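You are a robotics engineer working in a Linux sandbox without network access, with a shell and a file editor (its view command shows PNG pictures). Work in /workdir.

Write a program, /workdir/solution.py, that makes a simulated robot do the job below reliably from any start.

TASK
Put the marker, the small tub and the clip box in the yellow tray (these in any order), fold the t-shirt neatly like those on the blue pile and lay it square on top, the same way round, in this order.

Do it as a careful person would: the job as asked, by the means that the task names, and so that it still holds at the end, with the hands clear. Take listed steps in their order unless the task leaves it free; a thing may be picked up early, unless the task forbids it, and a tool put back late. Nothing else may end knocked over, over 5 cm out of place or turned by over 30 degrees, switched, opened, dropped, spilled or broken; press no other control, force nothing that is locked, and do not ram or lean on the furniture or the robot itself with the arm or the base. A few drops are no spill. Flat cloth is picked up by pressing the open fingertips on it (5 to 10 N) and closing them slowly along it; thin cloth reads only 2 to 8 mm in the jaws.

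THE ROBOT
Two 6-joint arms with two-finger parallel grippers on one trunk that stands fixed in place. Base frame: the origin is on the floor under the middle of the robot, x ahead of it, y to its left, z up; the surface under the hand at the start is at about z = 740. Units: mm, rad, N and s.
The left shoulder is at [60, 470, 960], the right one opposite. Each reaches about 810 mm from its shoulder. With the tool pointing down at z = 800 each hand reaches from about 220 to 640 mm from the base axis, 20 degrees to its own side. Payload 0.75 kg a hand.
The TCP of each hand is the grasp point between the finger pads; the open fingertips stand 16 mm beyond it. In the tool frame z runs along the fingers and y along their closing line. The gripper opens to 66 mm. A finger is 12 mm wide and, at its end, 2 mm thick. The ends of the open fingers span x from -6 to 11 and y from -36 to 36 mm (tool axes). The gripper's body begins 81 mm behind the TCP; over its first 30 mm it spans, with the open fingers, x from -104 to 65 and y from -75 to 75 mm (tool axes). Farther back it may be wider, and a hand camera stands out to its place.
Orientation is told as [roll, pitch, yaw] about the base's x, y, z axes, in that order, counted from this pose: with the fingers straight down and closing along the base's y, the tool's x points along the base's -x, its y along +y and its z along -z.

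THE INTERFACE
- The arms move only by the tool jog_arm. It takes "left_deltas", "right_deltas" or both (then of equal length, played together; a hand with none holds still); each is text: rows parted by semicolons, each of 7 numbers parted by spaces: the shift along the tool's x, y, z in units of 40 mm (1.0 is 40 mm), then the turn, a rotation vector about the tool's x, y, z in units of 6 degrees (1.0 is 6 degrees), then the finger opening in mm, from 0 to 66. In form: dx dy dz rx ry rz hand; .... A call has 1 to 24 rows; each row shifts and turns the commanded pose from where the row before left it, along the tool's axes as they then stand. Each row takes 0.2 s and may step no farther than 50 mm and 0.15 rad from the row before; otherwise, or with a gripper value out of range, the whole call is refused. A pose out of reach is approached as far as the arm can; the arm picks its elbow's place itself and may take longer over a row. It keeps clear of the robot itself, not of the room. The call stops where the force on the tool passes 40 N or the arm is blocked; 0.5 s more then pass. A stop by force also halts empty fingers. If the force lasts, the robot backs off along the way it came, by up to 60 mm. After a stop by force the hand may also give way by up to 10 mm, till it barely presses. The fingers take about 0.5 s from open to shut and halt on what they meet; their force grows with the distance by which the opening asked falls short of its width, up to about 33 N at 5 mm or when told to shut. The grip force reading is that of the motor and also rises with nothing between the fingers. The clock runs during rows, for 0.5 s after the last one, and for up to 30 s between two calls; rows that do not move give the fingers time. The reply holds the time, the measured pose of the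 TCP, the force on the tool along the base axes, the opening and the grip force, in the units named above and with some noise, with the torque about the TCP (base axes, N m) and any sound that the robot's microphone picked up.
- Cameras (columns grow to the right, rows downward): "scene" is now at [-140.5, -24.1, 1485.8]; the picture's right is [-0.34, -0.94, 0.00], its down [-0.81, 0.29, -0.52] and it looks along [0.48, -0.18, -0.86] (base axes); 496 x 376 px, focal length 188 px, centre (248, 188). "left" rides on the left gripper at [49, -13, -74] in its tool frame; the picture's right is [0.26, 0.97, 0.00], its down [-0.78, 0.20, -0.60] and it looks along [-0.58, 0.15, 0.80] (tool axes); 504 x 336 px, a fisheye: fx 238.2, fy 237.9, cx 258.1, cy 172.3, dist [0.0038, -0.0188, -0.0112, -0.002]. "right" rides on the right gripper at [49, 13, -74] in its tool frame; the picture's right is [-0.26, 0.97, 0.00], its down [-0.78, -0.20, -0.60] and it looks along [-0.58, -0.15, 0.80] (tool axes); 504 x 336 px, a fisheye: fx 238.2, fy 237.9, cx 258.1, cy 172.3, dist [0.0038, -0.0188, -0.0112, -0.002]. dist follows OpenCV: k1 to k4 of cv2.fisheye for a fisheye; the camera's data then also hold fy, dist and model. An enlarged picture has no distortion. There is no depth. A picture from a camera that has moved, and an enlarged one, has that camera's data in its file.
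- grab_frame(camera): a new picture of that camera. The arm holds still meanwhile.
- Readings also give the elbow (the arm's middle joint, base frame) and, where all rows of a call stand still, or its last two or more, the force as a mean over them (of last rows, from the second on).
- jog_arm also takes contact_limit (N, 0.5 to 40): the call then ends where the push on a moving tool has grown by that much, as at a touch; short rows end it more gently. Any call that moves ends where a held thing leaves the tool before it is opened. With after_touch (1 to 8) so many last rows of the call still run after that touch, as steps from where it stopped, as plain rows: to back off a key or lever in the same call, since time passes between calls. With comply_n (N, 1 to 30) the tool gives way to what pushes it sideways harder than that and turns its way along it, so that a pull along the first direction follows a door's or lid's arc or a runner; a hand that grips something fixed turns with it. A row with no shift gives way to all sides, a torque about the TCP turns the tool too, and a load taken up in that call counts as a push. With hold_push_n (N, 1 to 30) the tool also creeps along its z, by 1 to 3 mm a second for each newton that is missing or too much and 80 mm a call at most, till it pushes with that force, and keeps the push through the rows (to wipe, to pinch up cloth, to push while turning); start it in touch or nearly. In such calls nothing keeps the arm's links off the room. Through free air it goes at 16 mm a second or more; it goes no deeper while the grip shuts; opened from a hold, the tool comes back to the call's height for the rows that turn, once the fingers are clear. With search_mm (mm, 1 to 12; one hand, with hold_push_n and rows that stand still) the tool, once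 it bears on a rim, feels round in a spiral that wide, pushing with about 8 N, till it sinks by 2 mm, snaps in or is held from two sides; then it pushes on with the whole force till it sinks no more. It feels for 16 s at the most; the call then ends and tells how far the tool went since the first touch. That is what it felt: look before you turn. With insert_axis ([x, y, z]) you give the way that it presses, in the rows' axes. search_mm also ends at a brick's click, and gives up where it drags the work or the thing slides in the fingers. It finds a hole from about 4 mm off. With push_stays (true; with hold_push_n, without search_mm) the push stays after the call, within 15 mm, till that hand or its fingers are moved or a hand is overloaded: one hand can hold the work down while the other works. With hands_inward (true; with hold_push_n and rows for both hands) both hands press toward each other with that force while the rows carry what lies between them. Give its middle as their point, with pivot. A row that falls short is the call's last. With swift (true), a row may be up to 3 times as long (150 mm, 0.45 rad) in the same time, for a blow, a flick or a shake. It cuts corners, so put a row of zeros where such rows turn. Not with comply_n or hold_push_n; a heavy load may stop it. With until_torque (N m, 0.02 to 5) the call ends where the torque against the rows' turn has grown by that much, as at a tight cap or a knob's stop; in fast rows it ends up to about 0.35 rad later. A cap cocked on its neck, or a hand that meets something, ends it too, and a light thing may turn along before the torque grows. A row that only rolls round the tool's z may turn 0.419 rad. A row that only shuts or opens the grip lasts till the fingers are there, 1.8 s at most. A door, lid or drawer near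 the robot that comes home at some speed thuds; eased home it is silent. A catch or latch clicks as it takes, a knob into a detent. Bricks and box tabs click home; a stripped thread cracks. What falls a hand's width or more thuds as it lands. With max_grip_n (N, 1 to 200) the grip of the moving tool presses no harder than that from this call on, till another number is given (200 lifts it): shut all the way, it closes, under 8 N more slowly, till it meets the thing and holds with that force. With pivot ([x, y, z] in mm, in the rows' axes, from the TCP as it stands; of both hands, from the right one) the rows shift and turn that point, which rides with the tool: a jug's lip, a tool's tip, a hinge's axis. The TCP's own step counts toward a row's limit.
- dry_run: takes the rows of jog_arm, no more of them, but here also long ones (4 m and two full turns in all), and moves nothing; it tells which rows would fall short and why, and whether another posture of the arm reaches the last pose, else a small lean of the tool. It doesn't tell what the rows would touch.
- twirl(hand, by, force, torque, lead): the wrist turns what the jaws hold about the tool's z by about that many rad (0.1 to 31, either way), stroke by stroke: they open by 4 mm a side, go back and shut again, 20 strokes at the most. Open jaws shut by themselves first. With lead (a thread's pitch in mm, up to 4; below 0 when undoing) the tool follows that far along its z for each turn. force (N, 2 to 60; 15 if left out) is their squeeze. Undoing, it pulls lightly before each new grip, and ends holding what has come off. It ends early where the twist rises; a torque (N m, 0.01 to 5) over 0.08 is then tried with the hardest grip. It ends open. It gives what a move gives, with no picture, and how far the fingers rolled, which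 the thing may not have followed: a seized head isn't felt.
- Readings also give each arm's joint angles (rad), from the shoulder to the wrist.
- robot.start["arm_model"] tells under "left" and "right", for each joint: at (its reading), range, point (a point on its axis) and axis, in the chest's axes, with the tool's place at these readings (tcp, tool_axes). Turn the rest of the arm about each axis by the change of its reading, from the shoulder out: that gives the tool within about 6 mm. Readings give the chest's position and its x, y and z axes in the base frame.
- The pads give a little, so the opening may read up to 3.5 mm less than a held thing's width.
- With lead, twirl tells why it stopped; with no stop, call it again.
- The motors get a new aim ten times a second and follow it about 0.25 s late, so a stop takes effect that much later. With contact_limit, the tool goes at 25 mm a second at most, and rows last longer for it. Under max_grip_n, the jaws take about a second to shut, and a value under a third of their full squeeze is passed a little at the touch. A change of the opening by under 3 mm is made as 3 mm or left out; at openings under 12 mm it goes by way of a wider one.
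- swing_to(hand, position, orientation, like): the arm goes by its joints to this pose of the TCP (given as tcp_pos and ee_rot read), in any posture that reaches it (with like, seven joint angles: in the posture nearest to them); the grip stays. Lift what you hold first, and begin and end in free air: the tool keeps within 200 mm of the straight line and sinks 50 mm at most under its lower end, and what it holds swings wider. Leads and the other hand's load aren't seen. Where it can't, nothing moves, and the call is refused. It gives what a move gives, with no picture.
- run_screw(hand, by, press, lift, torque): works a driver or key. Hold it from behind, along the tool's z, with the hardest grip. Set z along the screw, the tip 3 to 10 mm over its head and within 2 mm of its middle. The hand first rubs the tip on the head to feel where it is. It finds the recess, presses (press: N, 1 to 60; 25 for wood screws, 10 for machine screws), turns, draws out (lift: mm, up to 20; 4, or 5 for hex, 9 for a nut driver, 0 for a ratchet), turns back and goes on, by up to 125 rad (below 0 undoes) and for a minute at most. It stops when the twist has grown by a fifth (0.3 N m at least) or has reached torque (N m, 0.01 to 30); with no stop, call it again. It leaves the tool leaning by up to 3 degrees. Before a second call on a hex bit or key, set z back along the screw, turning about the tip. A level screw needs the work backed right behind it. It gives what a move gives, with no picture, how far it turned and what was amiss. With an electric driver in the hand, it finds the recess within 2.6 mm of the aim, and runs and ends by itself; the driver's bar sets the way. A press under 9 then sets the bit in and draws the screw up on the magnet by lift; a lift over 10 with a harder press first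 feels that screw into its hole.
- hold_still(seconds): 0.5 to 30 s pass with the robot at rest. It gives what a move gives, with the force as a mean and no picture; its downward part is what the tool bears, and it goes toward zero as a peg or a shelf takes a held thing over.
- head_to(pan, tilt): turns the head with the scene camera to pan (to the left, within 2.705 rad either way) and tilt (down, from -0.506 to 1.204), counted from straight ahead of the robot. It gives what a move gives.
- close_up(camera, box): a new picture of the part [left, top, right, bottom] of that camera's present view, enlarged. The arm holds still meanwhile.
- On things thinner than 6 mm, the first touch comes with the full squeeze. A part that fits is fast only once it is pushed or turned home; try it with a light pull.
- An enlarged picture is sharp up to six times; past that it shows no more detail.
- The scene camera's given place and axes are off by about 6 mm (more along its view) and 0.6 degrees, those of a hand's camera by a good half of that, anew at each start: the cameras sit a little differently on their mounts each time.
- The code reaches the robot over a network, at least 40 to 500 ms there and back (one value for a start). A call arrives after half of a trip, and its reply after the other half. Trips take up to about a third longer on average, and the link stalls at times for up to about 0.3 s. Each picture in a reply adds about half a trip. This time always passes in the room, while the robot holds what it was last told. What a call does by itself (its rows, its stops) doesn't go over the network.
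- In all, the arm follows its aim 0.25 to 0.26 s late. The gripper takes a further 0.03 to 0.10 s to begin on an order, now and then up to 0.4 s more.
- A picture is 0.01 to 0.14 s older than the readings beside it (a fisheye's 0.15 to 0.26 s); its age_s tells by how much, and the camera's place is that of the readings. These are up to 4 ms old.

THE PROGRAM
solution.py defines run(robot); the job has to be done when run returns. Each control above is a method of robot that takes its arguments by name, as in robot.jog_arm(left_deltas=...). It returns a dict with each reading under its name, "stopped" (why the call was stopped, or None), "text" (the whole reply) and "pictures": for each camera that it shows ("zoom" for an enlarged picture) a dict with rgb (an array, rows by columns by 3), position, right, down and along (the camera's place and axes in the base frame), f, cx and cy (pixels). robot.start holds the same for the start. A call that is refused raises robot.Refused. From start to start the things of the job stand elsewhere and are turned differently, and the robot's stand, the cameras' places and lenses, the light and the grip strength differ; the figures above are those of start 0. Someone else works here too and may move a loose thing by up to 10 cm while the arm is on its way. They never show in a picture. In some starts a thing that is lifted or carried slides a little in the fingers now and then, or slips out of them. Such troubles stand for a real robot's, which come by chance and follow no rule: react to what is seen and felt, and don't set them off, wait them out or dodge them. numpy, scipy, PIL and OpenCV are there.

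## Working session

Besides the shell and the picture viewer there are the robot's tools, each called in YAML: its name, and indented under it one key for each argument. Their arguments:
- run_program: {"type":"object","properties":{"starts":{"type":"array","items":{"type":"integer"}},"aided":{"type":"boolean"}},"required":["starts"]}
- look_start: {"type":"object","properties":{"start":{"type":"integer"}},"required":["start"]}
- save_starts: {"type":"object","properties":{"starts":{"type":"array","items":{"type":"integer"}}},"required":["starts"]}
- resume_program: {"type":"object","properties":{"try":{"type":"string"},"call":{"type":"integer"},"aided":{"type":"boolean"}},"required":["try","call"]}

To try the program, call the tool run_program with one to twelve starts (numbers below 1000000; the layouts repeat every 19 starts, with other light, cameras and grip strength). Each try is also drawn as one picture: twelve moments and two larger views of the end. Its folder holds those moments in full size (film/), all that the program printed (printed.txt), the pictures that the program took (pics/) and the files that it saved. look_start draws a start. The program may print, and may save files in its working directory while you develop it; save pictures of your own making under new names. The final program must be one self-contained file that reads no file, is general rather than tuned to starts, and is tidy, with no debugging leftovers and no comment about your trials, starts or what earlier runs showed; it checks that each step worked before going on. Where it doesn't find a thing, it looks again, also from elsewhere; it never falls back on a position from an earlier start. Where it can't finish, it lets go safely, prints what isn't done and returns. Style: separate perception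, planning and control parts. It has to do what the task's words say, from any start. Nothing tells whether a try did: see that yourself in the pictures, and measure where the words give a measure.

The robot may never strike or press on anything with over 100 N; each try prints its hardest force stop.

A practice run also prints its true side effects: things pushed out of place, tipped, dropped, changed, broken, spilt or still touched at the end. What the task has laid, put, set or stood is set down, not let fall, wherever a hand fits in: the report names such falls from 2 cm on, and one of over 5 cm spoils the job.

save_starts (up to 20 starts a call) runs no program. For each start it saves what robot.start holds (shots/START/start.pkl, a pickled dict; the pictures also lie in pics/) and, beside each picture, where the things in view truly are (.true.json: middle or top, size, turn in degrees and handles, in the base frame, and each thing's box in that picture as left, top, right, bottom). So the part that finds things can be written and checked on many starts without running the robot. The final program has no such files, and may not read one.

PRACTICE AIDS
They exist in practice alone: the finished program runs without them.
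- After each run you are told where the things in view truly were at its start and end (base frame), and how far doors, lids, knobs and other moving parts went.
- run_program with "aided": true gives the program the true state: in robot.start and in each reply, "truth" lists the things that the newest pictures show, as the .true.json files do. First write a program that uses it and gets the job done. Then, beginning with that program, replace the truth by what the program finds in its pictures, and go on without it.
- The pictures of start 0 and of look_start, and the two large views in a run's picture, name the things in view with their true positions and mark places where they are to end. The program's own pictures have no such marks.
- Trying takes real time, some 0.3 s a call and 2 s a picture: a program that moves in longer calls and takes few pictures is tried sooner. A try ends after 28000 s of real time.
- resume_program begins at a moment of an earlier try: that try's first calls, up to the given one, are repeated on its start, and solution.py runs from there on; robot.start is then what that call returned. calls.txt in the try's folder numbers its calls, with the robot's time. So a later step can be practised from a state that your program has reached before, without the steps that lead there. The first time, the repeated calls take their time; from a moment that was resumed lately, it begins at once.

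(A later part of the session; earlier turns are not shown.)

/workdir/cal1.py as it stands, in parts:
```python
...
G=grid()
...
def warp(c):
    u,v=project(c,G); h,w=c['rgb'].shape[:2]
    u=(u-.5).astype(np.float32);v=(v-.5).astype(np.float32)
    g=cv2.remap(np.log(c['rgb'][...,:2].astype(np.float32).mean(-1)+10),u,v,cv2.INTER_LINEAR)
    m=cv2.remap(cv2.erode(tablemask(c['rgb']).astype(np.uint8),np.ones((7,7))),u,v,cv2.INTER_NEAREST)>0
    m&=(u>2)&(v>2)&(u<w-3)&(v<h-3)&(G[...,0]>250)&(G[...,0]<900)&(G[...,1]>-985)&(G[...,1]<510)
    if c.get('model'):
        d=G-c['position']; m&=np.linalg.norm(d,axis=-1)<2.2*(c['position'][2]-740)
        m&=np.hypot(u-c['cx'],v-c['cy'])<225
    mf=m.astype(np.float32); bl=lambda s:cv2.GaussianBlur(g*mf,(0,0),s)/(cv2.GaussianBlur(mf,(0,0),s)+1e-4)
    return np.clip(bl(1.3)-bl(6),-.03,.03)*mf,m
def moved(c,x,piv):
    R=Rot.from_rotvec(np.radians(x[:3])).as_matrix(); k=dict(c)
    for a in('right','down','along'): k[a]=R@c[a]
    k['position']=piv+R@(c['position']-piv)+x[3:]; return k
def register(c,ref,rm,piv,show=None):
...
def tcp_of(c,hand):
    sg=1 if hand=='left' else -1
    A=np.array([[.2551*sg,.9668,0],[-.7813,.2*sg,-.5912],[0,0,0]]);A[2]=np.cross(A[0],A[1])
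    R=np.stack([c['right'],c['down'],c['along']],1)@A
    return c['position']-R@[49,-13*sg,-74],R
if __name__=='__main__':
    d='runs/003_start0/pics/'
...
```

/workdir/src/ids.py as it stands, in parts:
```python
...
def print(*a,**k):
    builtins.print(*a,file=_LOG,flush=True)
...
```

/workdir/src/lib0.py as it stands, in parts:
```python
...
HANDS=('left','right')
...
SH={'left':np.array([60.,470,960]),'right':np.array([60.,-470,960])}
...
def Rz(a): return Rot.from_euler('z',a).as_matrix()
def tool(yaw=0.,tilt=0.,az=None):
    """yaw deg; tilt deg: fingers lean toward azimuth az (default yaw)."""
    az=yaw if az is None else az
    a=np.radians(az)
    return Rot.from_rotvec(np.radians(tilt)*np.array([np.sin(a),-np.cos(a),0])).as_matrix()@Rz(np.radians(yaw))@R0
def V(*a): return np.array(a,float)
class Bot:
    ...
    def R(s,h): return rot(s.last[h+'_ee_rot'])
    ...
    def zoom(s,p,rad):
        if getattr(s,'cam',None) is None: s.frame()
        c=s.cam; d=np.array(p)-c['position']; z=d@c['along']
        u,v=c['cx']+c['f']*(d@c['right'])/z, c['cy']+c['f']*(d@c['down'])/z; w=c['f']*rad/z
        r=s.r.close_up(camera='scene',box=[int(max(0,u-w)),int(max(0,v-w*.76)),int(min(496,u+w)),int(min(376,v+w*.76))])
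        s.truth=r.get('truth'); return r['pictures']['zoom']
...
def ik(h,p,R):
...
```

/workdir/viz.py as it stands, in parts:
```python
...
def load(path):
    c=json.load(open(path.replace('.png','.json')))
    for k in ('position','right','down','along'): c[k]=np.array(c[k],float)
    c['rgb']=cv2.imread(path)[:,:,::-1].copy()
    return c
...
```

```bash
cd /workdir && cat > cal2.py <<'EOF'
from cal1 import *
import sys
for st in (0,5,8,3):
    d=f'runs/008_start{st}/pics/'
    ref=np.zeros(G.shape[:2],np.float32); rm=np.zeros(G.shape[:2],bool)
    for n in sorted(glob.glob(d+'*zoom.png')):
        a,m=warp(load(n)); ref[m]=a[m]; rm|=m
    for h in ('left','right'):
      for f in sorted(glob.glob(d+f'*{h}.png')):
        c=load(f); p,R=tcp_of(c,h)
        if p[2]<850: continue
        x,n,N=register(c,ref,rm,p)
        if x is None or n<12: continue
        print(st,h[0],f.split('/')[-1][:3],p.round(),np.degrees(Rot.from_matrix(R@np.diag([-1,1,-1])).as_euler('xyz')).round(),x,'tool',R.T@x[:3],n,N)
EOF
python3 cal2.py; ls runs/008_start0/film
```

```text
0 l 000 [ 356.  225. 1073.] [0. 0. 0.] [  2.3  -2.1   1.   -8.5 -14.9  -2.8] tool [-2.3 -2.1 -1. ] 206 217
0 l 013 [ 351.  403. 1002.] [-0. -0.  0.] [  3.1  -0.8  -0.  -11.5 -17.2  -4.2] tool [-3.1 -0.8  0. ] 153 154
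0 l 016 [351. 401. 999.] [ -0.  -0. -49.] [  3.2  -1.2   0.3 -12.4 -16.9  -4.8] tool [-3.   1.7 -0.3] 177 187
0 l 020 [449. 304. 945.] [ 0. 20.  0.] [  3.3  -0.9  -0.2 -11.5 -17.4  -1.7] tool [-3.1 -0.9 -1. ] 171 177
0 l 023 [549. 402. 944.] [-0.  1.  0.] [  2.9  -0.5   0.2 -15.8 -19.6  -2.8] tool [-2.9 -0.5 -0.2] 108 109
0 l 027 [550. 304. 995.] [ 1. -0. 50.] [  2.3  -0.6   1.1 -10.4 -16.6  -1.3] tool [-1.  -2.1 -1.1] 164 168
0 l 031 [551. 302. 995.] [ -1.   0. -69.] [  3.1  -1.9   1.6 -15.3 -17.8  -7. ] tool [-2.8  2.2 -1.6] 200 225
0 l 034 [402. 104. 989.] [ -0.   1. -45.] [  2.2  -2.8   1.   -9.2 -14.8  -4. ] tool [-3.5 -0.4 -1. ] 219 240
0 l 038 [301.   3. 995.] [1. 0. 0.] [  1.7  -2.8   1.3  -5.9 -18.5  -1.2] tool [-1.7 -2.8 -1.4] 159 187
0 l 042 [650. 403. 977.] [ -0. -19.   0.] [  2.7  -0.6   1.3 -17.4 -23.4  -6.1] tool [-2.9 -0.7 -0.3] 117 118
0 l 045 [553.  53. 994.] [ -0. -24. -39.] [  1.8  -1.9   2.2 -12.2 -15.7  -5. ] tool [-3.3 -0.3 -1. ] 152 157
0 l 049 [ 299. -147.  991.] [  0. -29. -65.] [  0.7  -2.6   1.6  -6.2 -13.1  -4.6] tool [-3.1 -0.5 -0.1] 31 36
0 l 053 [300. 300. 892.] [  1.   1. -10.] [  2.1  -1.6  -1.1  -9.4 -18.3  -0.7] tool [-2.4 -1.2  1.1] 73 78
0 l 069 [418. 428. 897.] [-3.  2. -1.] [  2.9  -0.4  -1.1 -13.7 -20.6  -4.1] tool [-2.9 -0.3  1. ] 98 103
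0 l 086 [615. 410. 885.] [-3.  2. -1.] [  3.2  -0.1   0.3 -16.5 -21.8  -3.9] tool [-3.2 -0.1 -0.5] 91 92
0 l 101 [771. 381. 884.] [  0. -38.  -9.] [  2.7  -0.9   1.4 -20.9 -28.2  -6.6] tool [-3.  -0.5  0.6] 47 47
0 l 117 [ 298. -177.  877.] [ -3. -34. -69.] [  0.5  -2.4   0.6  -7.9 -16.4  -7.5] tool [-2.3 -0.3  0.9] 19 20
0 l 133 [429. 401. 899.] [ -4.  -0. -60.] [  2.9  -1.   -0.6 -15.2 -17.7  -5.2] tool [-2.4  2.   0.5] 95 102
0 r 000 [ 329. -131. 1049.] [-1.  0. -0.] [-2.1 -1.6  1.4 -1.4 -6.4  3.7] tool [ 2.1 -1.6 -1.4] 159 181
0 r 138 [ 349. -402. 1000.] [ 0.  0. -0.] [ -2.5  -0.3   1.9   1.7 -11.4   9.9] tool [ 2.5 -0.4 -1.8] 140 166
0 r 142 [ 349. -400.  998.] [ 0.  0. 49.] [ -2.4   0.2   1.9  -2.6 -11.4  18. ] tool [ 1.4  2.  -1.9] 118 138
0 r 145 [ 448. -303.  945.] [-0. 20. -0.] [ -2.1  -1.2   2.4  -2.1 -13.7   2.3] tool [ 2.8 -1.3 -1.5] 85 101
0 r 148 [ 547. -401.  943.] [-0.  1. -0.] [ -2.6  -0.6   2.1   0.5 -11.6   5.4] tool [ 2.6 -0.6 -2. ] 73 73
0 r 152 [ 549. -303.  994.] [ -1.   0. -50.] [ -2.6  -1.1   1.8  -1.6 -10.2   4.5] tool [ 0.9 -2.7 -1.8] 122 135
0 r 155 [ 550. -300.  992.] [ 1.  0. 69.] [ -2.2  -0.    2.   -3.2 -12.5  13. ] tool [ 0.8  2.1 -2. ] 147 163
0 r 159 [ 399. -103.  994.] [-0.  1. 45.] [-1.9 -1.1  1.7 -5.4 -8.8  7.9] tool [ 2.2  0.6 -1.7] 166 196
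0 r 162 [300.  -2. 992.] [-1. -0.  0.] [-1.7 -1.7  1.3 -2.6 -7.9  2.1] tool [ 1.7 -1.7 -1.3] 151 159
0 r 165 [ 645. -399.  969.] [ -0. -19.  -0.] [ -2.6  -0.3   2.2  -3.3 -10.6   9.3] tool [ 1.7 -0.3 -2.9] 153 160
0 r 169 [548. -54. 989.] [  0. -24.  40.] [ -2.1  -1.2   1.5  -8.9 -10.8   5.4] tool [ 1.6  0.4 -2.3] 176 191
0 r 172 [301. 147. 989.] [ -0. -29.  65.] [ -1.2  -2.    1.1 -10.9 -14.7   2.6] tool [ 1.4  0.3 -2.1] 146 152
0 r 175 [ 300. -300.  893.] [-0.  1. 10.] [ -1.7  -1.1   2.6  -1.1 -11.9   7.8] tool [ 1.9 -0.8 -2.6] 45 48
0 r 190 [ 288. -204.  900.] [ 1.  2. 45.] [ -1.6  -0.4   2.9   0.6 -10.6   6.8] tool [ 1.5  0.9 -2.9] 30 34
0 r 205 [274. -62. 889.] [-1.  3. 60.] [-1.7 -1.1  2.1 -2.4 -8.2  4.9] tool [ 1.9  0.9 -2. ] 37 41
0 r 219 [279. -63. 896.] [-2.  0.  0.] [-1.8 -1.9  2.3 -2.6 -7.9  1.2] tool [ 1.9 -2.  -2.2] 50 50
0 r 233 [ 739. -204.  909.] [  5. -43.  19.] [ -2.5  -0.6   1.8 -10.1  -9.5   3.6] tool [ 0.7  0.6 -3. ] 61 62
5 l 000 [ 369.  194. 1010.] [0. 0. 0.] [ 1.7 -0.7 -3.3  2.7 11.1  5.4] tool [-1.7 -0.7  3.3] 203 213
5 l 013 [ 349.  400. 1001.] [-0.  0.  0.] [ 1.4  0.  -3.2  0.5 12.6  8.3] tool [-1.4  0.   3.2] 162 164
5 l 017 [348. 399. 999.] [ -0.  -0. -50.] [ 1.4  0.2 -3.2  2.9 14.6  9. ] tool [-0.8  1.2  3.2] 150 165
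5 l 020 [447. 300. 948.] [ 0. 20.  0.] [ 0.4 -0.1 -3.1  6.3 12.3  8.7] tool [-1.4 -0.1  2.7] 183 188
5 l 024 [544. 400. 945.] [-0.  1.  0.] [ 1.6  0.1 -3.1  4.9 11.8 10.1] tool [-1.6  0.1  3.1] 106 109
5 l 028 [549. 302. 993.] [ 1. -0. 50.] [ 1.4 -0.2 -3.1  5.4  8.6 10.1] tool [-0.7 -1.3  3.1] 166 167
5 l 032 [549. 299. 992.] [ -1.   0. -70.] [ 1.5 -0.  -3.2  9.  14.   9.6] tool [-0.6  1.4  3.2] 193 202
5 l 035 [399.  99. 991.] [ -0.   1. -45.] [ 1.7 -0.6 -3.3  6.9 11.9  4.9] tool [-1.7  0.7  3.2] 173 195
5 l 039 [299.   1. 996.] [1. 0. 0.] [ 1.6 -1.3 -3.2  2.6  9.4  2.4] tool [-1.6 -1.3  3.2] 174 191
5 l 043 [647. 401. 974.] [ -0. -20.   0.] [ 2.4 -0.1 -3.1  5.2 13.6  8.9] tool [-1.2 -0.1  3.8] 104 105
5 l 046 [549.  50. 992.] [  0. -24. -40.] [ 2.5 -1.8 -3.   5.5 13.7  1.3] tool [-1.6  0.2  4. ] 136 141
5 l 050 [ 298. -148.  992.] [  0. -29. -65.] [ 3.7  1.6 -2.7 22.4  4.  -1.3] tool [1.2 4.  2.4] 13 18
5 l 054 [297. 299. 894.] [  1.   1. -10.] [ 1.5 -0.5 -3.6  2.1 14.5  3.8] tool [-1.6 -0.3  3.6] 82 85
5 l 071 [414. 424. 897.] [-1.  1. -0.] [ 1.1  0.2 -3.4  2.4 13.8  7.8] tool [-1.2  0.3  3.4] 103 103
5 l 088 [617. 405. 878.] [-1.  2. -0.] [ 1.3  0.3 -3.1  8.1 13.6  9.6] tool [-1.4  0.3  3.1] 79 80
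5 l 103 [767. 380. 885.] [ -0. -38.  -9.] [ 2.9 -0.8 -2.9  8.  15.5  2.8] tool [-0.6 -0.3  4.2] 31 31
5 l 119 [ 299. -174.  879.] [ -2. -31. -71.] [ 2.4 -2.4 -3.2  5.9 11.6 -3.9] tool [-1.   1.7  4.2] 16 21
5 l 135 [454. 384. 899.] [ -3.   1. -63.] [ 1.1  0.6 -3.5  7.4 15.6  9.4] tool [-0.1  1.5  3.4] 106 117
5 r 000 [ 337. -114.  996.] [-1.  0. -0.] [-1.3 -0.2 -0.7  0.7  3.3  4.3] tool [ 1.3 -0.2  0.7] 132 149
5 r 140 [ 351. -402. 1000.] [ 0. -0. -1.] [-0.6  0.4 -0.8 -0.7  3.1  4.3] tool [0.7 0.4 0.8] 113 134
5 r 144 [ 351. -400.  998.] [ 0.  0. 50.] [-0.8  0.2 -0.9  1.3  2.4  2.6] tool [0.4 0.7 0.9] 79 85
5 r 147 [ 451. -302.  943.] [-0. 20. -0.] [-1.   0.3 -0.6  1.7  2.7  6.2] tool [0.8 0.3 0.9] 77 99
5 r 150 [ 549. -400.  942.] [-0.  1. -0.] [-0.4  0.  -0.6  4.9 -0.2  1.3] tool [0.4 0.  0.6] 55 55
5 r 154 [ 550. -304.  993.] [ -1.  -0. -50.] [-0.5  0.7 -0.9  6.2  3.1  7. ] tool [0.8 0.1 0.9] 86 116
5 r 157 [ 552. -300.  993.] [ 1.  0. 69.] [-0.9  0.5 -0.8  6.2  1.4  8. ] tool [-0.2  1.   0.8] 146 162
5 r 161 [ 403. -101.  994.] [ 0.  1. 45.] [-1.3 -0.1 -0.7  4.6  2.9  4.2] tool [1.  0.8 0.7] 147 179
5 r 164 [303.  -3. 992.] [-1. -0. -0.] [-1.2 -0.1 -0.7  2.2  3.6  5.9] tool [ 1.2 -0.1  0.7] 131 159
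5 r 167 [ 648. -399.  971.] [ -0. -19.  -0.] [-0.2  0.4 -0.8  5.1  1.3  3.5] tool [0.5 0.4 0.7] 116 130
5 r 171 [552. -52. 991.] [  0. -24.  39.] [-0.8  0.2 -0.7  5.3  1.6  3. ] tool [0.7 0.7 0.4] 169 174
5 r 174 [303. 148. 989.] [  0. -29.  65.] [-1.1 -0.2 -0.6  2.9  1.6  0.1] tool [0.9 0.9 0.2] 120 126
5 r 177 [ 301. -303.  892.] [-1.  1. 10.] [-1.2  1.1 -0.6  2.9  2.8  3. ] tool [0.9 1.3 0.6] 33 46
5 r 192 [ 290. -204.  902.] [ 0.  2. 45.] [-1.8  0.8 -0.7  4.5  3.6  4.5] tool [0.7 1.8 0.8] 24 33
5 r 207 [280. -60. 895.] [ 1.  1. 60.] [-1.3 -0.4 -0.6  1.9  1.4  3.4] tool [1.  0.9 0.6] 31 35
5 r 221 [282. -63. 897.] [-1.  1.  1.] [-1.5 -0.7 -0.6  0.5  3.   2. ] tool [ 1.5 -0.7  0.7] 49 51
5 r 235 [ 739. -203.  907.] [  6. -43.  19.] [-0.4  0.4 -0.8  5.4  2.4 -1.4] tool [0.7 0.5 0.4] 47 48
8 l 000 [ 261.  127. 1082.] [ 1. -0.  0.] [-2.   1.6  2.6 -0.8  3.2  4.4] tool [ 2.   1.6 -2.5] 227 252
8 l 012 [ 351.  400. 1001.] [ 0. -0.  0.] [-2.3 -0.4  3.4 -0.2  0.   3.5] tool [ 2.3 -0.4 -3.4] 144 149
8 l 016 [351. 399. 999.] [ -0.   0. -50.] [-2.9  0.2  3.3  1.5  7.4  5.1] tool [ 2.1 -2.1 -3.3] 165 175
8 l 019 [450. 301. 945.] [ 1. 20.  0.] [-2.  -0.1  3.3  2.7  3.9  5.9] tool [ 3.  -0.  -2.4] 161 167
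8 l 023 [549. 397. 944.] [0. 1. 0.] [-2.7 -0.4  3.1  1.2  6.3  6.2] tool [ 2.8 -0.3 -3. ] 112 116
8 l 026 [550. 301. 993.] [ 1. -0. 50.] [-2.3 -0.4  2.5  3.4  0.8  4.3] tool [ 1.7  1.6 -2.4] 159 166
8 l 030 [551. 299. 993.] [ -1.   0. -69.] [-2.8  0.6  2.4  4.  11.6  6.2] tool [ 1.6 -2.5 -2.3] 202 207
8 l 033 [400.  98. 994.] [  0.   1. -45.] [-2.5  1.5  2.6  1.1  9.1  4.8] tool [ 2.8 -0.7 -2.6] 202 214
8 l 037 [301.   0. 996.] [1. 0. 0.] [-1.9  1.5  2.5  0.7  5.   3.3] tool [ 1.9  1.6 -2.5] 181 196
8 l 040 [650. 400. 971.] [  0. -19.   0.] [-3.3 -0.3  2.3  0.1  8.   5.3] tool [ 2.4 -0.3 -3.3] 109 109
8 l 044 [552.  52. 990.] [ -0. -24. -39.] [-3.2  1.5  1.8  0.4 12.2  3.2] tool [ 2.4 -0.8 -3. ] 146 148
8 l 047 [ 303. -151.  990.] [ -0. -29. -64.] [-2.2  2.8  1.7  1.4 13.8  1.7] tool [ 2.2 -0.8 -3.2] 39 45
8 l 051 [301. 299. 892.] [  1.   1. -10.] [-2.1  0.4  4.1 -0.9  4.6  4.3] tool [ 2.2  0.1 -4. ] 75 87
8 l 067 [414. 418. 903.] [2. 2. 1.] [-2.2 -0.7  4.   1.1  3.2  1.5] tool [ 2.4 -0.5 -4. ] 90 95
8 l 083 [620. 407. 882.] [3. 3. 2.] [-2.3 -0.5  2.9  2.1  4.9  3.5] tool [ 2.4 -0.3 -2.8] 74 78
8 l 098 [766. 376. 885.] [  8. -37. -11.] [-3.8 -1.3  1.8 -2.7 12.1 -2.3] tool [ 1.7 -1.5 -3.8] 29 30
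8 l 129 [408. 405. 902.] [  1.   3. -59.] [-2.6 -0.4  4.   1.6  9.6 -1.2] tool [ 1.2 -2.4 -4. ] 92 99
8 r 000 [343. -92. 996.] [-1.  0. -0.] [ 0.4 -2.4 -0.1  7.2  6.3  1.3] tool [-0.4 -2.4  0.1] 97 105
8 r 135 [ 351. -400. 1001.] [ 0.  0. -0.] [-1.8 -2.3  0.3  7.6  3.7 -2.1] tool [ 1.8 -2.3 -0.3] 158 177
8 r 138 [ 350. -399.  999.] [ 0. -0. 49.] [-1.8 -2.4  0.3 10.5  6.6 -2.5] tool [ 3.  -0.2 -0.3] 88 97
8 r 141 [ 448. -301.  944.] [-0. 20. -0.] [-1.8 -2.2  0.2  6.7  4.9 -3.9] tool [ 1.7 -2.2  0.5] 130 141
8 r 145 [ 549. -397.  942.] [ 0.  1. -0.] [-2.2 -1.6 -0.1  7.5  7.5  0.4] tool [ 2.2 -1.6  0.1] 74 75
8 r 148 [ 550. -301.  992.] [ -1.   0. -50.] [-1.5 -2.1 -0.5  3.3  6.  -1. ] tool [-0.7 -2.5  0.5] 90 101
8 r 152 [ 550. -299.  991.] [ 1.  0. 70.] [-1.8 -2.6 -0.4  9.  11.2 -2.5] tool [3.  0.8 0.4] 152 160
8 r 155 [ 402. -103.  991.] [ 0.  0. 45.] [-0.2 -2.9 -0.2  9.2 10.  -2.1] tool [ 2.2 -1.9  0.2] 164 172
8 r 158 [302.  -0. 992.] [-1.  0. -0.] [ 0.7 -1.7 -0.5  9.5  7.3  1.8] tool [-0.7 -1.7  0.6] 65 72
8 r 162 [ 644. -398.  968.] [ -0. -19.  -0.] [-1.9 -1.7 -0.1  7.   7.2  1.6] tool [ 1.8 -1.7 -0.5] 97 101
8 r 165 [553. -48. 995.] [  0. -25.  39.] [-0.2 -2.6 -0.7  6.3  9.2  2. ] tool [ 1.9 -1.9 -0.1] 182 189
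8 r 168 [301. 149. 989.] [  0. -29.  65.] [ 1.4 -2.  -0.3  6.5  8.3  6. ] tool [ 1.2 -2.1 -0.3] 148 159
8 r 172 [ 298. -300.  891.] [-1.  1. 10.] [-0.5 -2.4  1.2  9.1  7.1 -1.4] tool [ 0.9 -2.3 -1.1] 54 55
8 r 187 [ 291. -199.  898.] [ 1.  3. 46.] [-0.3 -1.9  0.9 11.7 12.3 -6.1] tool [ 1.6 -1.1 -0.8] 30 33
8 r 201 [279. -56. 886.] [-1.  2. 60.] [ 0.4 -1.5  0.7 10.8 13.3 -6. ] tool [ 1.1 -1.1 -0.6] 23 33
8 r 216 [282. -58. 886.] [-3.  0.  0.] [ 0.7 -2.1  0.7  7.4  8.7 -6.4] tool [-0.7 -2.2 -0.6] 39 41
8 r 230 [ 739. -206.  892.] [  6. -42.  18.] [-1.  -2.5  0.2  3.7  9.9 -0.2] tool [ 1.2 -1.9 -1.5] 43 47
3 l 000 [ 369.  200. 1033.] [0. 0. 0.] [-3.5 -2.  -2.  -9.4 -6.7  3.6] tool [ 3.5 -2.   2. ] 212 221
3 l 012 [ 352.  401. 1001.] [-0. -0.  0.] [-1.7 -3.  -2.  -5.6 -1.1  6.6] tool [ 1.8 -3.   2. ] 147 149
3 l 016 [352. 399. 999.] [ -0.  -0. -49.] [-1.5 -2.6 -2.  -4.9  2.3  5.6] tool [-1.  -2.9  2. ] 47 51
3 l 019 [451. 302. 946.] [ 0. 20.  0.] [-3.2 -3.  -1.3 -6.6 -0.3  0.3] tool [ 2.5 -3.   2.4] 166 173
3 l 023 [549. 399. 944.] [0. 1. 0.] [-1.6 -3.1 -2.2 -6.8  2.1  4.9] tool [ 1.6 -3.1  2.2] 113 119
3 l 026 [550. 302. 993.] [ 1. -0. 50.] [-1.9 -3.8 -2.5 -7.3 -3.4  0.5] tool [ 4.2 -1.   2.4] 154 162
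3 l 030 [551. 300. 994.] [ -1.   0. -69.] [-2.2 -2.6 -2.5 -8.6  5.3  4.1] tool [-1.7 -2.9  2.6] 215 219
3 l 033 [401. 101. 991.] [  0.   1. -45.] [ -3.8  -1.3  -2.2 -12.3  -2.7   4.4] tool [ 1.8 -3.6  2.2] 210 224
3 l 040 [648. 399. 972.] [  0. -19.   0.] [ -0.7  -3.2  -2.8 -10.3   3.1   7.9] tool [ 1.6 -3.2  2.4] 121 122
3 l 044 [554.  50. 981.] [ -0. -24. -39.] [ -4.   -4.1  -2.3 -12.4  -2.2  23.3] tool [ 1.4 -5.7  1.8] 92 97
3 l 047 [ 303. -149.  990.] [ -0. -29. -65.] [ -3.8  -0.8  -2.4 -17.9   2.   11.2] tool [ 2.  -3.8  1.7] 41 45
3 l 051 [301. 299. 894.] [  1.   1. -10.] [ -3.4  -2.4  -1.8 -10.3  -3.1   4.3] tool [ 2.9 -2.9  1.8] 59 63
3 l 067 [417. 420. 899.] [2. 2. 1.] [-1.3 -3.6 -1.8 -5.8  0.3  1.2] tool [ 1.3 -3.7  1.8] 80 81
3 l 083 [616. 408. 884.] [2. 2. 2.] [-1.3 -3.3 -2.2 -8.5  1.9  0.7] tool [ 1.3 -3.3  2.1] 84 85
3 l 098 [766. 379. 877.] [  5. -37. -10.] [ -0.6  -3.2  -2.8 -15.4   4.9   8.1] tool [ 1.7 -3.5  1.9] 35 36
3 l 129 [408. 409. 901.] [ -2.   4. -58.] [-1.9 -3.1 -2.2 -6.7  6.2 -0.8] tool [-1.8 -3.2  2.2] 74 76
3 r 000 [ 279.  -83. 1075.] [-1. -0. -0.] [0.6 0.1 2.3 1.  5.2 0.6] tool [-0.6  0.  -2.3] 217 252
3 r 135 [ 351. -401. 1001.] [ 0. -0. -0.] [ 0.4 -0.   2.5 -3.2  8.8 -1.7] tool [-0.4 -0.  -2.5] 140 175
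3 r 138 [ 351. -399.  999.] [ 0. -0. 50.] [ 0.4 -0.2  2.5 -4.1  9.9 -5.1] tool [-0.1 -0.5 -2.5] 89 92
3 r 141 [ 449. -302.  945.] [-1. 20. -0.] [ 1.   0.2  1.9 -1.5 10.2 -1.4] tool [-0.3  0.2 -2.1] 100 124
3 r 145 [ 548. -399.  943.] [-0.  1. -0.] [ 0.4  0.2  2.3 -4.7 10.8  0.2] tool [-0.4  0.2 -2.3] 73 76
3 r 148 [ 549. -302.  993.] [ -1.  -0. -50.] [ 0.4  0.1  2.1 -3.9  6.4 -0.7] tool [-0.2  0.3 -2.1] 106 117
3 r 152 [ 550. -300.  993.] [ 1.  0. 70.] [ 0.2 -0.3  2.  -6.8 12.6 -3.8] tool [ 0.3 -0.3 -2. ] 151 163
3 r 155 [ 401. -102.  989.] [-0.  1. 45.] [ 0.5 -0.3  2.2 -2.3  8.4 -2.8] tool [-0.1 -0.6 -2.2] 181 199
3 r 158 [301.  -2. 993.] [-1. -0.  0.] [0.6 0.1 2.3 1.2 5.2 2. ] tool [-0.6  0.1 -2.3] 190 211
3 r 162 [ 648. -399.  972.] [ -0. -19.  -0.] [-0.5  0.   1.9 -6.3 11.6 -1.1] tool [-0.1  0.  -2. ] 106 116
3 r 165 [551. -50. 990.] [ -0. -24.  40.] [-0.3 -1.   1.7 -5.1  8.9 -0.8] tool [ 0.1 -0.6 -1.9] 173 187
3 r 168 [301. 148. 989.] [ -0. -29.  65.] [ 0.2 -1.1  2.  -1.   5.5  1.3] tool [-0.1 -0.7 -2.2] 121 128
3 r 172 [ 300. -300.  892.] [-1.  1. 10.] [ 0.2 -0.2  2.1 -1.9  7.5 -1.5] tool [-0.2 -0.2 -2.1] 42 44
3 r 187 [ 290. -201.  896.] [-0.  2. 45.] [ 0.7 -0.8  2.2 -3.3  7.4 -7.4] tool [ 0.2 -1.1 -2.1] 34 43
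3 r 201 [280. -56. 888.] [-0.  3. 60.] [ 0.9  0.2  2.3 -1.6  5.6 -4.2] tool [-0.5 -0.7 -2.3] 41 48
3 r 216 [281. -62. 889.] [-2.  1.  1.] [ 0.3 -0.3  2.3 -0.7  5.6 -5.6] tool [-0.3 -0.4 -2.3] 44 47
3 r 230 [ 741. -200.  934.] [  5. -45.  20.] [ -1.3  -1.4   1.1 -10.8   9.9  -4.3] tool [ 0.4 -0.7 -2.1] 48 49
00_0s.png
01_13s.png
02_37s.png
03_53s.png
04_71s.png
05_93s.png
06_115s.png
07_146s.png
08_174s.png
09_205s.png
10_255s.png
11_285s.png
```

View /workdir/runs/008_start0/film.png

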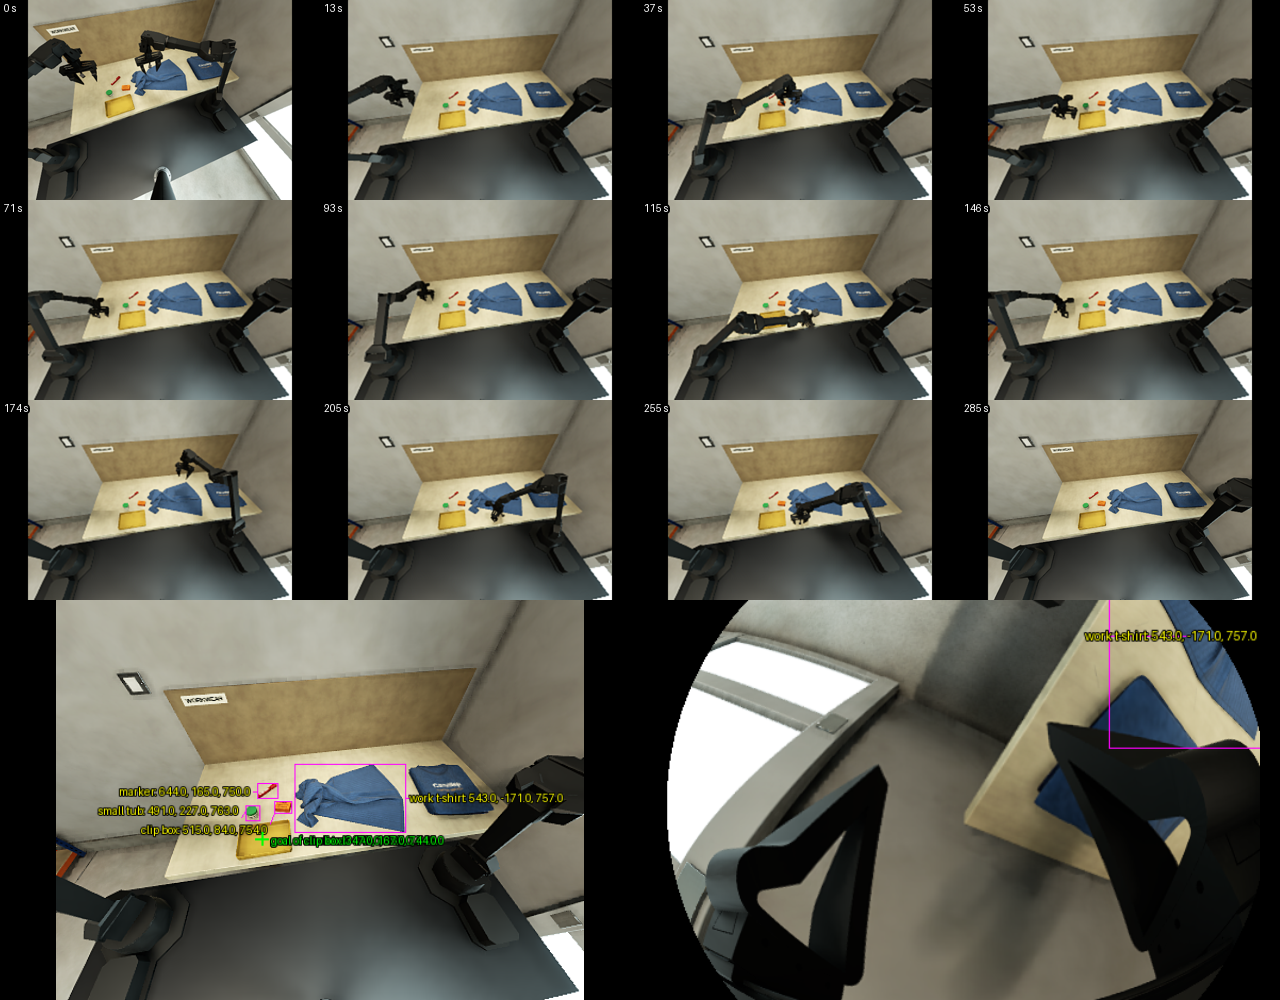

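```bash
cd /workdir && cat > cal3.py <<'EOF'
from cal1 import *
import sys,pickle,os
exec(open('src/lib0.py').read())
def matches(c,ref,rm,piv):
    x,n,N=register(c,ref,rm,piv)
    if x is None or n<25: return None
    k=moved(c,x,piv); a,m=warp(k); H=22; sr=4; P=[];Q=[]
    for i in range(H+sr,a.shape[0]-H-sr,22):
        for j in range(H+sr,a.shape[1]-H-sr,22):
            if m[i-H:i+H,j-H:j+H].mean()<.85 or rm[i-H:i+H,j-H:j+H].mean()<.85: continue
            s=cv2.matchTemplate(ref[i-H-sr:i+H+sr,j-H-sr:j+H+sr],a[i-H:i+H,j-H:j+H],cv2.TM_CCOEFF_NORMED)
            _,mx,_,(q,p)=cv2.minMaxLoc(s)
            if mx<.35 or p in(0,2*sr) or q in(0,2*sr): continue
            sub=lambda l,c,r:.5*(l-r)/(l-2*c+r)
            dp=p-sr+sub(*s[p-1:p+2,q]); dq=q-sr+sub(*s[p,q-1:q+2])
            P.append(G[i,j]); Q.append(G[i,j]-[dp*S,dq*S,0])
    if len(P)<10: return None
    d=np.array(P)-k['position']; dc=np.stack([d@k[a_] for a_ in('right','down','along')],-1)
    return dc@np.stack([c[a_] for a_ in('right','down','along')]),np.array(Q)
def twists(h,p,R):
    d,q=ik(h,p,R); az=q[0]; n=Rz(az)@V(0,1,0); W=p-200*R[:,2]
    F=Rz(az)@Rot.from_euler('y',q[1]+q[2]).as_matrix(); f=F[:,2]; E=W-300*f
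    a5=F@Rz(q[3])@V(0,1,0); S_=SH[h]; u=Rz(az)@V(1,0,0)
    t3=((W-E)@u*1.2+(p-W)@u*.35)/300; t2=t3+(E-S_)@u*1.5/300; t5=np.cross(p-W,V(0,0,-1))@a5/200
    return [(V(0,0,1),S_),(n,S_),(n,E),(f,W),(a5,W),(R[:,2],W),(n*(t2-1.5),S_),(n*(t3-1),E),(a5*t5,W)]
def errT(tw,o):
    M=np.eye(3); t=np.zeros(3)
    for (a,c),x in zip(tw,o):
        Q=Rot.from_rotvec(a*np.radians(x)).as_matrix(); t=t+M@(c-Q@c); M=M@Q
    return M,t
def data(st):
    fn=f'tmp/cal{st}.pkl'
    if os.path.exists(fn): return pickle.load(open(fn,'rb'))
    d=f'runs/008_start{st}/pics/'
    ref=np.zeros(G.shape[:2],np.float32); rm=np.zeros(G.shape[:2],bool)
    for n in sorted(glob.glob(d+'*zoom.png')):
        sc=load(n); a,m=warp(sc); ref[m]=a[m]; rm|=m
    obs=[]
    for h in HANDS:
        for f in sorted(glob.glob(d+f'*{h}.png')):
            c=load(f); p,R=tcp_of(c,h)
            if p[2]<850: continue
            m=matches(c,ref,rm,p)
            if m: obs.append((h,p,R,c['position'],*m,f[-14:]))
    pickle.dump((sc['position'],obs),open(fn,'wb')); return sc['position'],obs
def hit(o,d): return (o+d*((740-o[2])/d[:,2])[:,None])[:,:2]
NP=15
def resid(y,C,obs,tw):
    Ms=Rot.from_rotvec(np.radians(y[:3])).as_matrix(); out=[]
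    for (h,p,R,c,d,Q,_),t_ in zip(obs,tw):
        z=y[6+NP*HANDS.index(h):][:NP]; M,t=errT(t_,z[:9]); K=Rot.from_rotvec(R@np.radians(z[9:12])).as_matrix()
        out.append(hit(M@(c+R@z[12:15])+t,d@(M@K).T)-hit(C+y[3:6],(Q-C)@Ms.T))
    return out
def fit(C,obs,sag=.3):
    tw=[twists(*o[:3]) for o in obs]
    sig=np.r_[[.4]*3,[4.5]*3,([1,1,1,3,3,3,sag,sag,sag]+[.25]*3+[2.5]*3)*2]
    f=lambda y:np.r_[np.concatenate(resid(y,C,obs,tw)).ravel()/2.5,y/sig*.3]
    return least_squares(f,np.zeros(36),loss='soft_l1',f_scale=.6,x_scale=sig).x
if __name__=='__main__':
  np.set_printoptions(precision=2,suppress=True,linewidth=200)
  for st in (0,5,8,3):
    C,obs=data(st); tw=[twists(*o[:3]) for o in obs]
    y=fit(C,obs,1.); r=resid(y,C,obs,tw)
    print(st,'scene',y[:6]); print('  L',y[6:21]); print('  R',y[21:])
    print('  res',np.array([np.median(np.linalg.norm(e,axis=1)) for e in r]).round(1))
    Ms=Rot.from_rotvec(np.radians(y[:3])).as_matrix(); Q=np.array([[291,-436,740],[769,-450,740],[500,200,740.]])
    print('  scene shift',(hit(C+y[3:6],(Q-C)@Ms.T)-Q[:,:2]).round(1).tolist())
    for h,P in (('left',[((420,420),0,0),((620,400),0,0),((760,380),-8,40),((280,-160),-70,35)]),('right',[((290,-200),45,0),((280,-60),60,0)])):
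        for xy,yaw,t in P:
            p=V(*xy,756); R=tool(yaw,t); M,tt=errT(twists(h,p,R),y[6+NP*HANDS.index(h):][:9]); q=p+16*R[:,2]
            print('   ',h,xy,'tip err',(M@q+tt-q).round(1))
EOF
time python3 cal3.py
```

```text
0 scene [ 1.01  0.04 -0.06  2.34  1.37  6.16]
  L [-1.11  0.14 -0.02  3.33  0.03 -1.54  0.07 -0.32  0.23 -0.43  0.17 -0.11  2.01 -4.24 -3.05]
  R [ 0.62  0.49 -0.16 -1.76 -0.19 -0.66 -0.02 -0.07 -0.25  0.14 -0.18 -0.06  0.18  2.69 -9.28]
  res [0.8 0.8 0.9 0.8 0.9 0.7 0.8 1.  1.3 0.9 1.1 2.5 0.8 1.  0.9 0.9 1.1 0.9 0.9 1.2 1.2 0.7 0.8 0.9 0.8 0.9 0.8 1.  1.1 1.5 1.2 1.7 1.6 1.4]
  scene shift [[0.6, 15.1], [-0.9, 14.9], [10.1, 16.9]]
    left (420, 420) tip err [-1.   0.4 -1.1]
    left (620, 400) tip err [-0.3  0.7 -1.5]
    left (760, 380) tip err [-1.9 -7.8 -2.4]
    left (280, -160) tip err [-7.3 -1.8 -2.1]
    right (290, -200) tip err [-0.1  0.1 -2.6]
    right (280, -60) tip err [-0.   0.  -3.3]
5 scene [-0.22  0.92  0.21  6.55 -4.11  2.24]
  L [-0.13 -0.54  0.94  0.89  0.48  3.1   0.18 -0.12  0.07  0.12 -0.04 -0.02  2.46  1.68 -5.07]
  R [ 0.36 -0.13  0.7  -0.29  0.53  0.76  0.13 -0.18  0.1   0.25  0.13 -0.01 -0.38  0.85 -5.56]
  res [1.  0.6 0.6 0.7 0.6 0.9 0.8 0.9 1.4 1.  1.  0.7 0.8 0.9 1.1 0.9 1.1 1.1 1.1 1.3 0.6 1.2 1.2 1.  1.  1.6 1.  0.8 1.7 1.5 1.  1.9]
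  scene shift [[-5.6, -4.1], [-16.0, 1.9], [-13.3, -7.2]]
    left (420, 420) tip err [-7.4  2.2  0.3]
    left (620, 400) tip err [-5.5  2.6 -1. ]
    left (760, 380) tip err [-4.8  0.7 -4. ]
    left (280, -160) tip err [-1.6  5.3 -3.3]
    right (290, -200) tip err [-6.2 -4.9 -1.5]
    right (280, -60) tip err [-5.1 -5.2 -2.4]
8 scene [-0.26 -0.05  0.36 -3.21 -5.11  1.76]
  L [ 1.37 -0.12  0.48 -2.53 -0.86 -1.65 -0.02 -0.51  0.02  0.32 -0.38 -0.11  6.36 -0.57 -4.97]
  R [ 1.13  0.03 -0.18 -2.37 -1.8   0.8   0.03  0.46 -0.06  0.06  0.19  0.09 -2.57 -4.11  0.26]
  res [1.  0.6 0.7 0.7 0.9 0.8 0.9 0.8 1.2 0.7 0.7 1.4 2.3 1.3 1.  2.7 2.9 1.2 1.1 0.8 1.  1.  1.1 0.9 0.8 1.8 1.2 0.8 1.5 0.9 3.2 4.2 2.9]
  scene shift [[2.3, -8.1], [5.4, -5.4], [-2.9, -4.2]]
    left (420, 420) tip err [-0.8  3.3 -1.1]
    left (620, 400) tip err [ 2.1  4.6 -0.5]
    left (760, 380) tip err [ 2.9 12.8  1.5]
    left (280, -160) tip err [11.7  3.1  0.9]
    right (290, -200) tip err [4.3 8.7 1. ]
    right (280, -60) tip err [1.5 8.7 0.8]
3 scene [-0.49 -0.37 -1.18  4.99  3.64  0.4 ]
  L [-0.72  0.59 -0.04 -0.83 -4.67  2.78 -0.23  0.87 -0.98  0.47 -0.13 -0.26  3.9  -1.57 -6.  ]
  R [-1.15 -0.4   1.18 -0.17 -0.99 -2.29  0.03 -0.37  0.04 -0.05 -0.02  0.   -2.05  0.79 -4.07]
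  res [ 1.3  1.2  1.5  1.7  0.9  0.8  0.9  1.3  2.  32.6  5.4  1.5  1.   1.4  1.7  2.6  1.1  1.2  0.9  1.   0.7  1.   0.8  0.8  1.   1.1  0.7  0.6  1.8  2.3  3.3  3.5  5.3]
  scene shift [[4.6, -15.3], [12.4, -27.4], [16.3, -15.2]]
    left (420, 420) tip err [16.7 -8.9 -1.9]
    left (620, 400) tip err [ 14.3 -12.   -3.2]
    left (760, 380) tip err [ 11.1 -11.7   8.3]
    left (280, -160) tip err [ -5.4 -16.2   7.1]
    right (290, -200) tip err [ 2.2 -8.9 -1.4]
    right (280, -60) tip err [ 6.9 -7.8 -1.7]
real	1m8.303s
user	1m7.857s
sys	0m5.346s
```

```bash
cd /workdir && cat > cal4.py <<'EOF'
from cal3 import *
np.set_printoptions(precision=1,suppress=True,linewidth=200)
def check(st,y):
    d=f'runs/008_start{st}/pics/'
    cams=[load(n) for n in sorted(glob.glob(d+'*zoom.png'))]
    cams=[moved(c,y[:6],c['position']) for c in cams]
    T={t['name']:t for t in json.load(open(f'shots/{st}/pics/000_scene.true.json'))['things']}
    t=top([cams[2]],742,(200,900),(-560,-300),1,False).astype(int); m=t[...,0]>t[...,2]+15
    i,j=np.nonzero(m); P=np.c_[900-i,-300-j]
    a=P[np.argmax(P@[-1,-.35])]; b=P[np.argmax(P@[1,-.35])]
    t=top([cams[0]],787,(400,600),(150,330),1,False).astype(int); m=(t[...,1]>t[...,2]+30)&(t[...,1]>t[...,0]+20)
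    i,j=np.nonzero(m); c=V(600-i.min()-26,330-j.min()-26)
    print(st,a-[291,-436],b-[769,-450],c-T['small tub']['centre'][:2],np.ptp(i),np.ptp(j))
for st in (0,5,8,3):
    C,obs=data(st)
    obs=[o for o in obs if not(st==3 and o[-1].startswith('s/044') or '044_left' in o[-1] and st==3)]
    check(st,np.zeros(6))
    y=fit(C,obs,.3); check(st,y); print(y)
    sub=[o for o in obs if o[1][2]>930 and abs(o[2][2,2])>.9]
    y=fit(C,sub,.01); check(st,y); print(y)
EOF
time python3 cal4.py; python3 - <<'EOF'
import pickle,json
s=pickle.load(open('/workdir/shots/0/start.pkl','rb'))
print({k:v for k,v in s['pictures']['left'].items() if k!='rgb'}); print(s['arm_model']['left'])
for i in range(6):
    s=pickle.load(open(f'/workdir/shots/{i}/start.pkl','rb')); print([ (s['pictures'][h]['f'],s['pictures'][h]['cx'],s['pictures'][h]['cy']) for h in ('left','right')])
EOF
```

```text
0 [  3 -16] [ -2 -13] [-11. -15.] 58 52
0 [3 0] [-4  0] [0. 2.] 59 53
[ 1.   0.  -0.1  2.3  1.4  6.2 -1.1  0.1 -0.   3.3  0.  -1.5  0.1 -0.3  0.2 -0.4  0.2 -0.1  2.  -4.2 -3.1  0.6  0.5 -0.2 -1.8 -0.2 -0.7 -0.  -0.1 -0.2  0.1 -0.2 -0.1  0.2  2.7 -9.3]
0 [3 0] [-3  1] [0. 2.] 59 53
[ 1.   0.  -0.1  2.4  2.   6.  -1.1  0.3 -0.1  3.3 -0.1 -1.6  0.  -0.   0.  -0.4  0.2 -0.   2.1 -4.1 -4.4  0.6  0.4 -0.2 -1.8 -0.1 -0.7 -0.  -0.  -0.2  0.2 -0.1 -0.1 -0.3  3.1 -8.6]
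5 [5 5] [7 4] [5. 8.] 59 52
5 [-1  1] [-10   4] [-9.  0.] 58 51
[-0.2  0.9  0.2  6.6 -4.1  2.2 -0.1 -0.5  0.9  0.9  0.5  3.1  0.2 -0.1  0.1  0.1 -0.  -0.   2.5  1.7 -5.1  0.4 -0.1  0.7 -0.3  0.5  0.8  0.1 -0.2  0.1  0.2  0.1 -0.  -0.4  0.8 -5.6]
5 [0 0] [-9  6] [-9.  1.] 58 52
[-0.2  0.9  0.2  6.7 -4.   2.3 -0.1 -0.5  0.9  0.9  0.5  3.1  0.2 -0.   0.   0.1 -0.1 -0.   2.5  1.4 -5.3  0.4 -0.   0.2 -0.3  0.9  0.8  0.1 -0.   0.   0.3  0.1 -0.  -0.3  0.8 -3.7]
8 [ 8 12] [ 0 11] [5. 5.] 59 53
8 [11  2] [5 5] [2. 1.] 60 53
[-0.3 -0.   0.4 -3.2 -5.1  1.8  1.4 -0.1  0.5 -2.5 -0.9 -1.7 -0.  -0.5  0.   0.3 -0.4 -0.1  6.4 -0.6 -5.   1.1  0.  -0.2 -2.4 -1.8  0.8  0.   0.4 -0.1  0.1  0.2  0.1 -2.6 -4.1  0.3]
8 [11  2] [5 5] [1. 1.] 59 52
[-0.3  0.   0.4 -2.7 -4.2  2.7  1.4 -0.3  0.6 -2.5 -0.9 -1.8  0.  -0.  -0.   0.4 -0.3 -0.   5.9 -0.1 -4.6  1.2  0.1 -0.3 -2.4 -1.6  0.8  0.   0.   0.   0.   0.3  0.  -3.2 -4.6  0.1]
3 [-2 12] [-18  15] [-5.  4.] 56 51
3 [ 3 -3] [ -6 -13] [ 12. -12.] 56 50
[-0.5 -0.4 -1.2  4.8  3.1 -0.  -0.8  0.8 -0.7 -0.8 -4.   2.6 -0.2  0.  -0.1  0.5 -0.1 -0.1  3.7 -1.4 -4.6 -1.2 -0.5  1.2 -0.2 -1.  -2.3  0.  -0.4  0.1 -0.1 -0.   0.  -1.9  0.6 -3.8]
3 [ 3 -4] [ -6 -13] [ 12. -11.] 57 51
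[-0.5 -0.4 -1.2  4.8  2.9  0.4 -0.8  0.6 -0.5 -0.8 -4.1  2.5 -0.2  0.   0.   0.5 -0.  -0.1  3.3 -1.1 -4.5 -1.2 -0.4  0.7 -0.2 -0.6 -2.3  0.  -0.  -0.  -0.1  0.  -0.  -2.1  0.1 -2.3]
{'position': array([ 307. ,  211.2, 1147.3]), 'right': array([-0.2551,  0.9668,  0.0101]), 'down': array([0.7813, 0.2   , 0.5912]), 'along': array([ 0.5697,  0.1587, -0.8064]), 'f': 238.2, 'cx': 258.1, 'cy': 172.3, 'fy': 237.9, 'dist': array([ 0.0038, -0.0188, -0.0112, -0.002 ]), 'model': 'fisheye', 'age_s': 0.214}
{'at': [0.699, 0.09285, 0.0, 1.41616, -0.00017, 1.64462, 0.69743], 'range': [[-3.05433, 3.05433], [-1.81514, 1.22173], [0.0, 0.0], [0.03491, 3.10669], [-3.05433, 3.05433], [-1.8326, 2.19911], [-3.05433, 3.05433]], 'point': [[60.0, 470.0, -48.1], [60.0, 470.0, 0.0], [60.0, 470.0, 0.0], [126.7, 413.9, 293.2], [279.5, 285.5, 305.5], [355.9, 221.3, 311.7], [354.9, 222.1, 207.0]], 'axis': [[0.0, 0.0, -1.0], [0.6434, 0.7655, 0.0], [0.0, 0.0, 0.0], [0.6434, 0.7655, 0.0], [-0.764, 0.6422, -0.0617], [0.6434, 0.7655, 0.0002], [0.0091, -0.0078, 0.9999]], 'slides': [False, False, False, False, False, False, False], 'tcp': [354.2, 222.8, 112.0], 'tool_axes': [[-1.0, 0.0008, 0.0083], [0.0008, 1.0, 0.0078], [-0.0083, 0.0078, -0.9999]]}
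[(238.2, 258.1, 172.3), (238.2, 258.1, 172.3)]
[(238.2, 258.1, 172.3), (238.2, 258.1, 172.3)]
[(238.2, 258.1, 172.3), (238.2, 258.1, 172.3)]
[(238.2, 258.1, 172.3), (238.2, 258.1, 172.3)]
[(238.2, 258.1, 172.3), (238.2, 258.1, 172.3)]
[(238.2, 258.1, 172.3), (238.2, 258.1, 172.3)]
real	0m17.408s
user	0m29.261s
sys	0m0.194s
```

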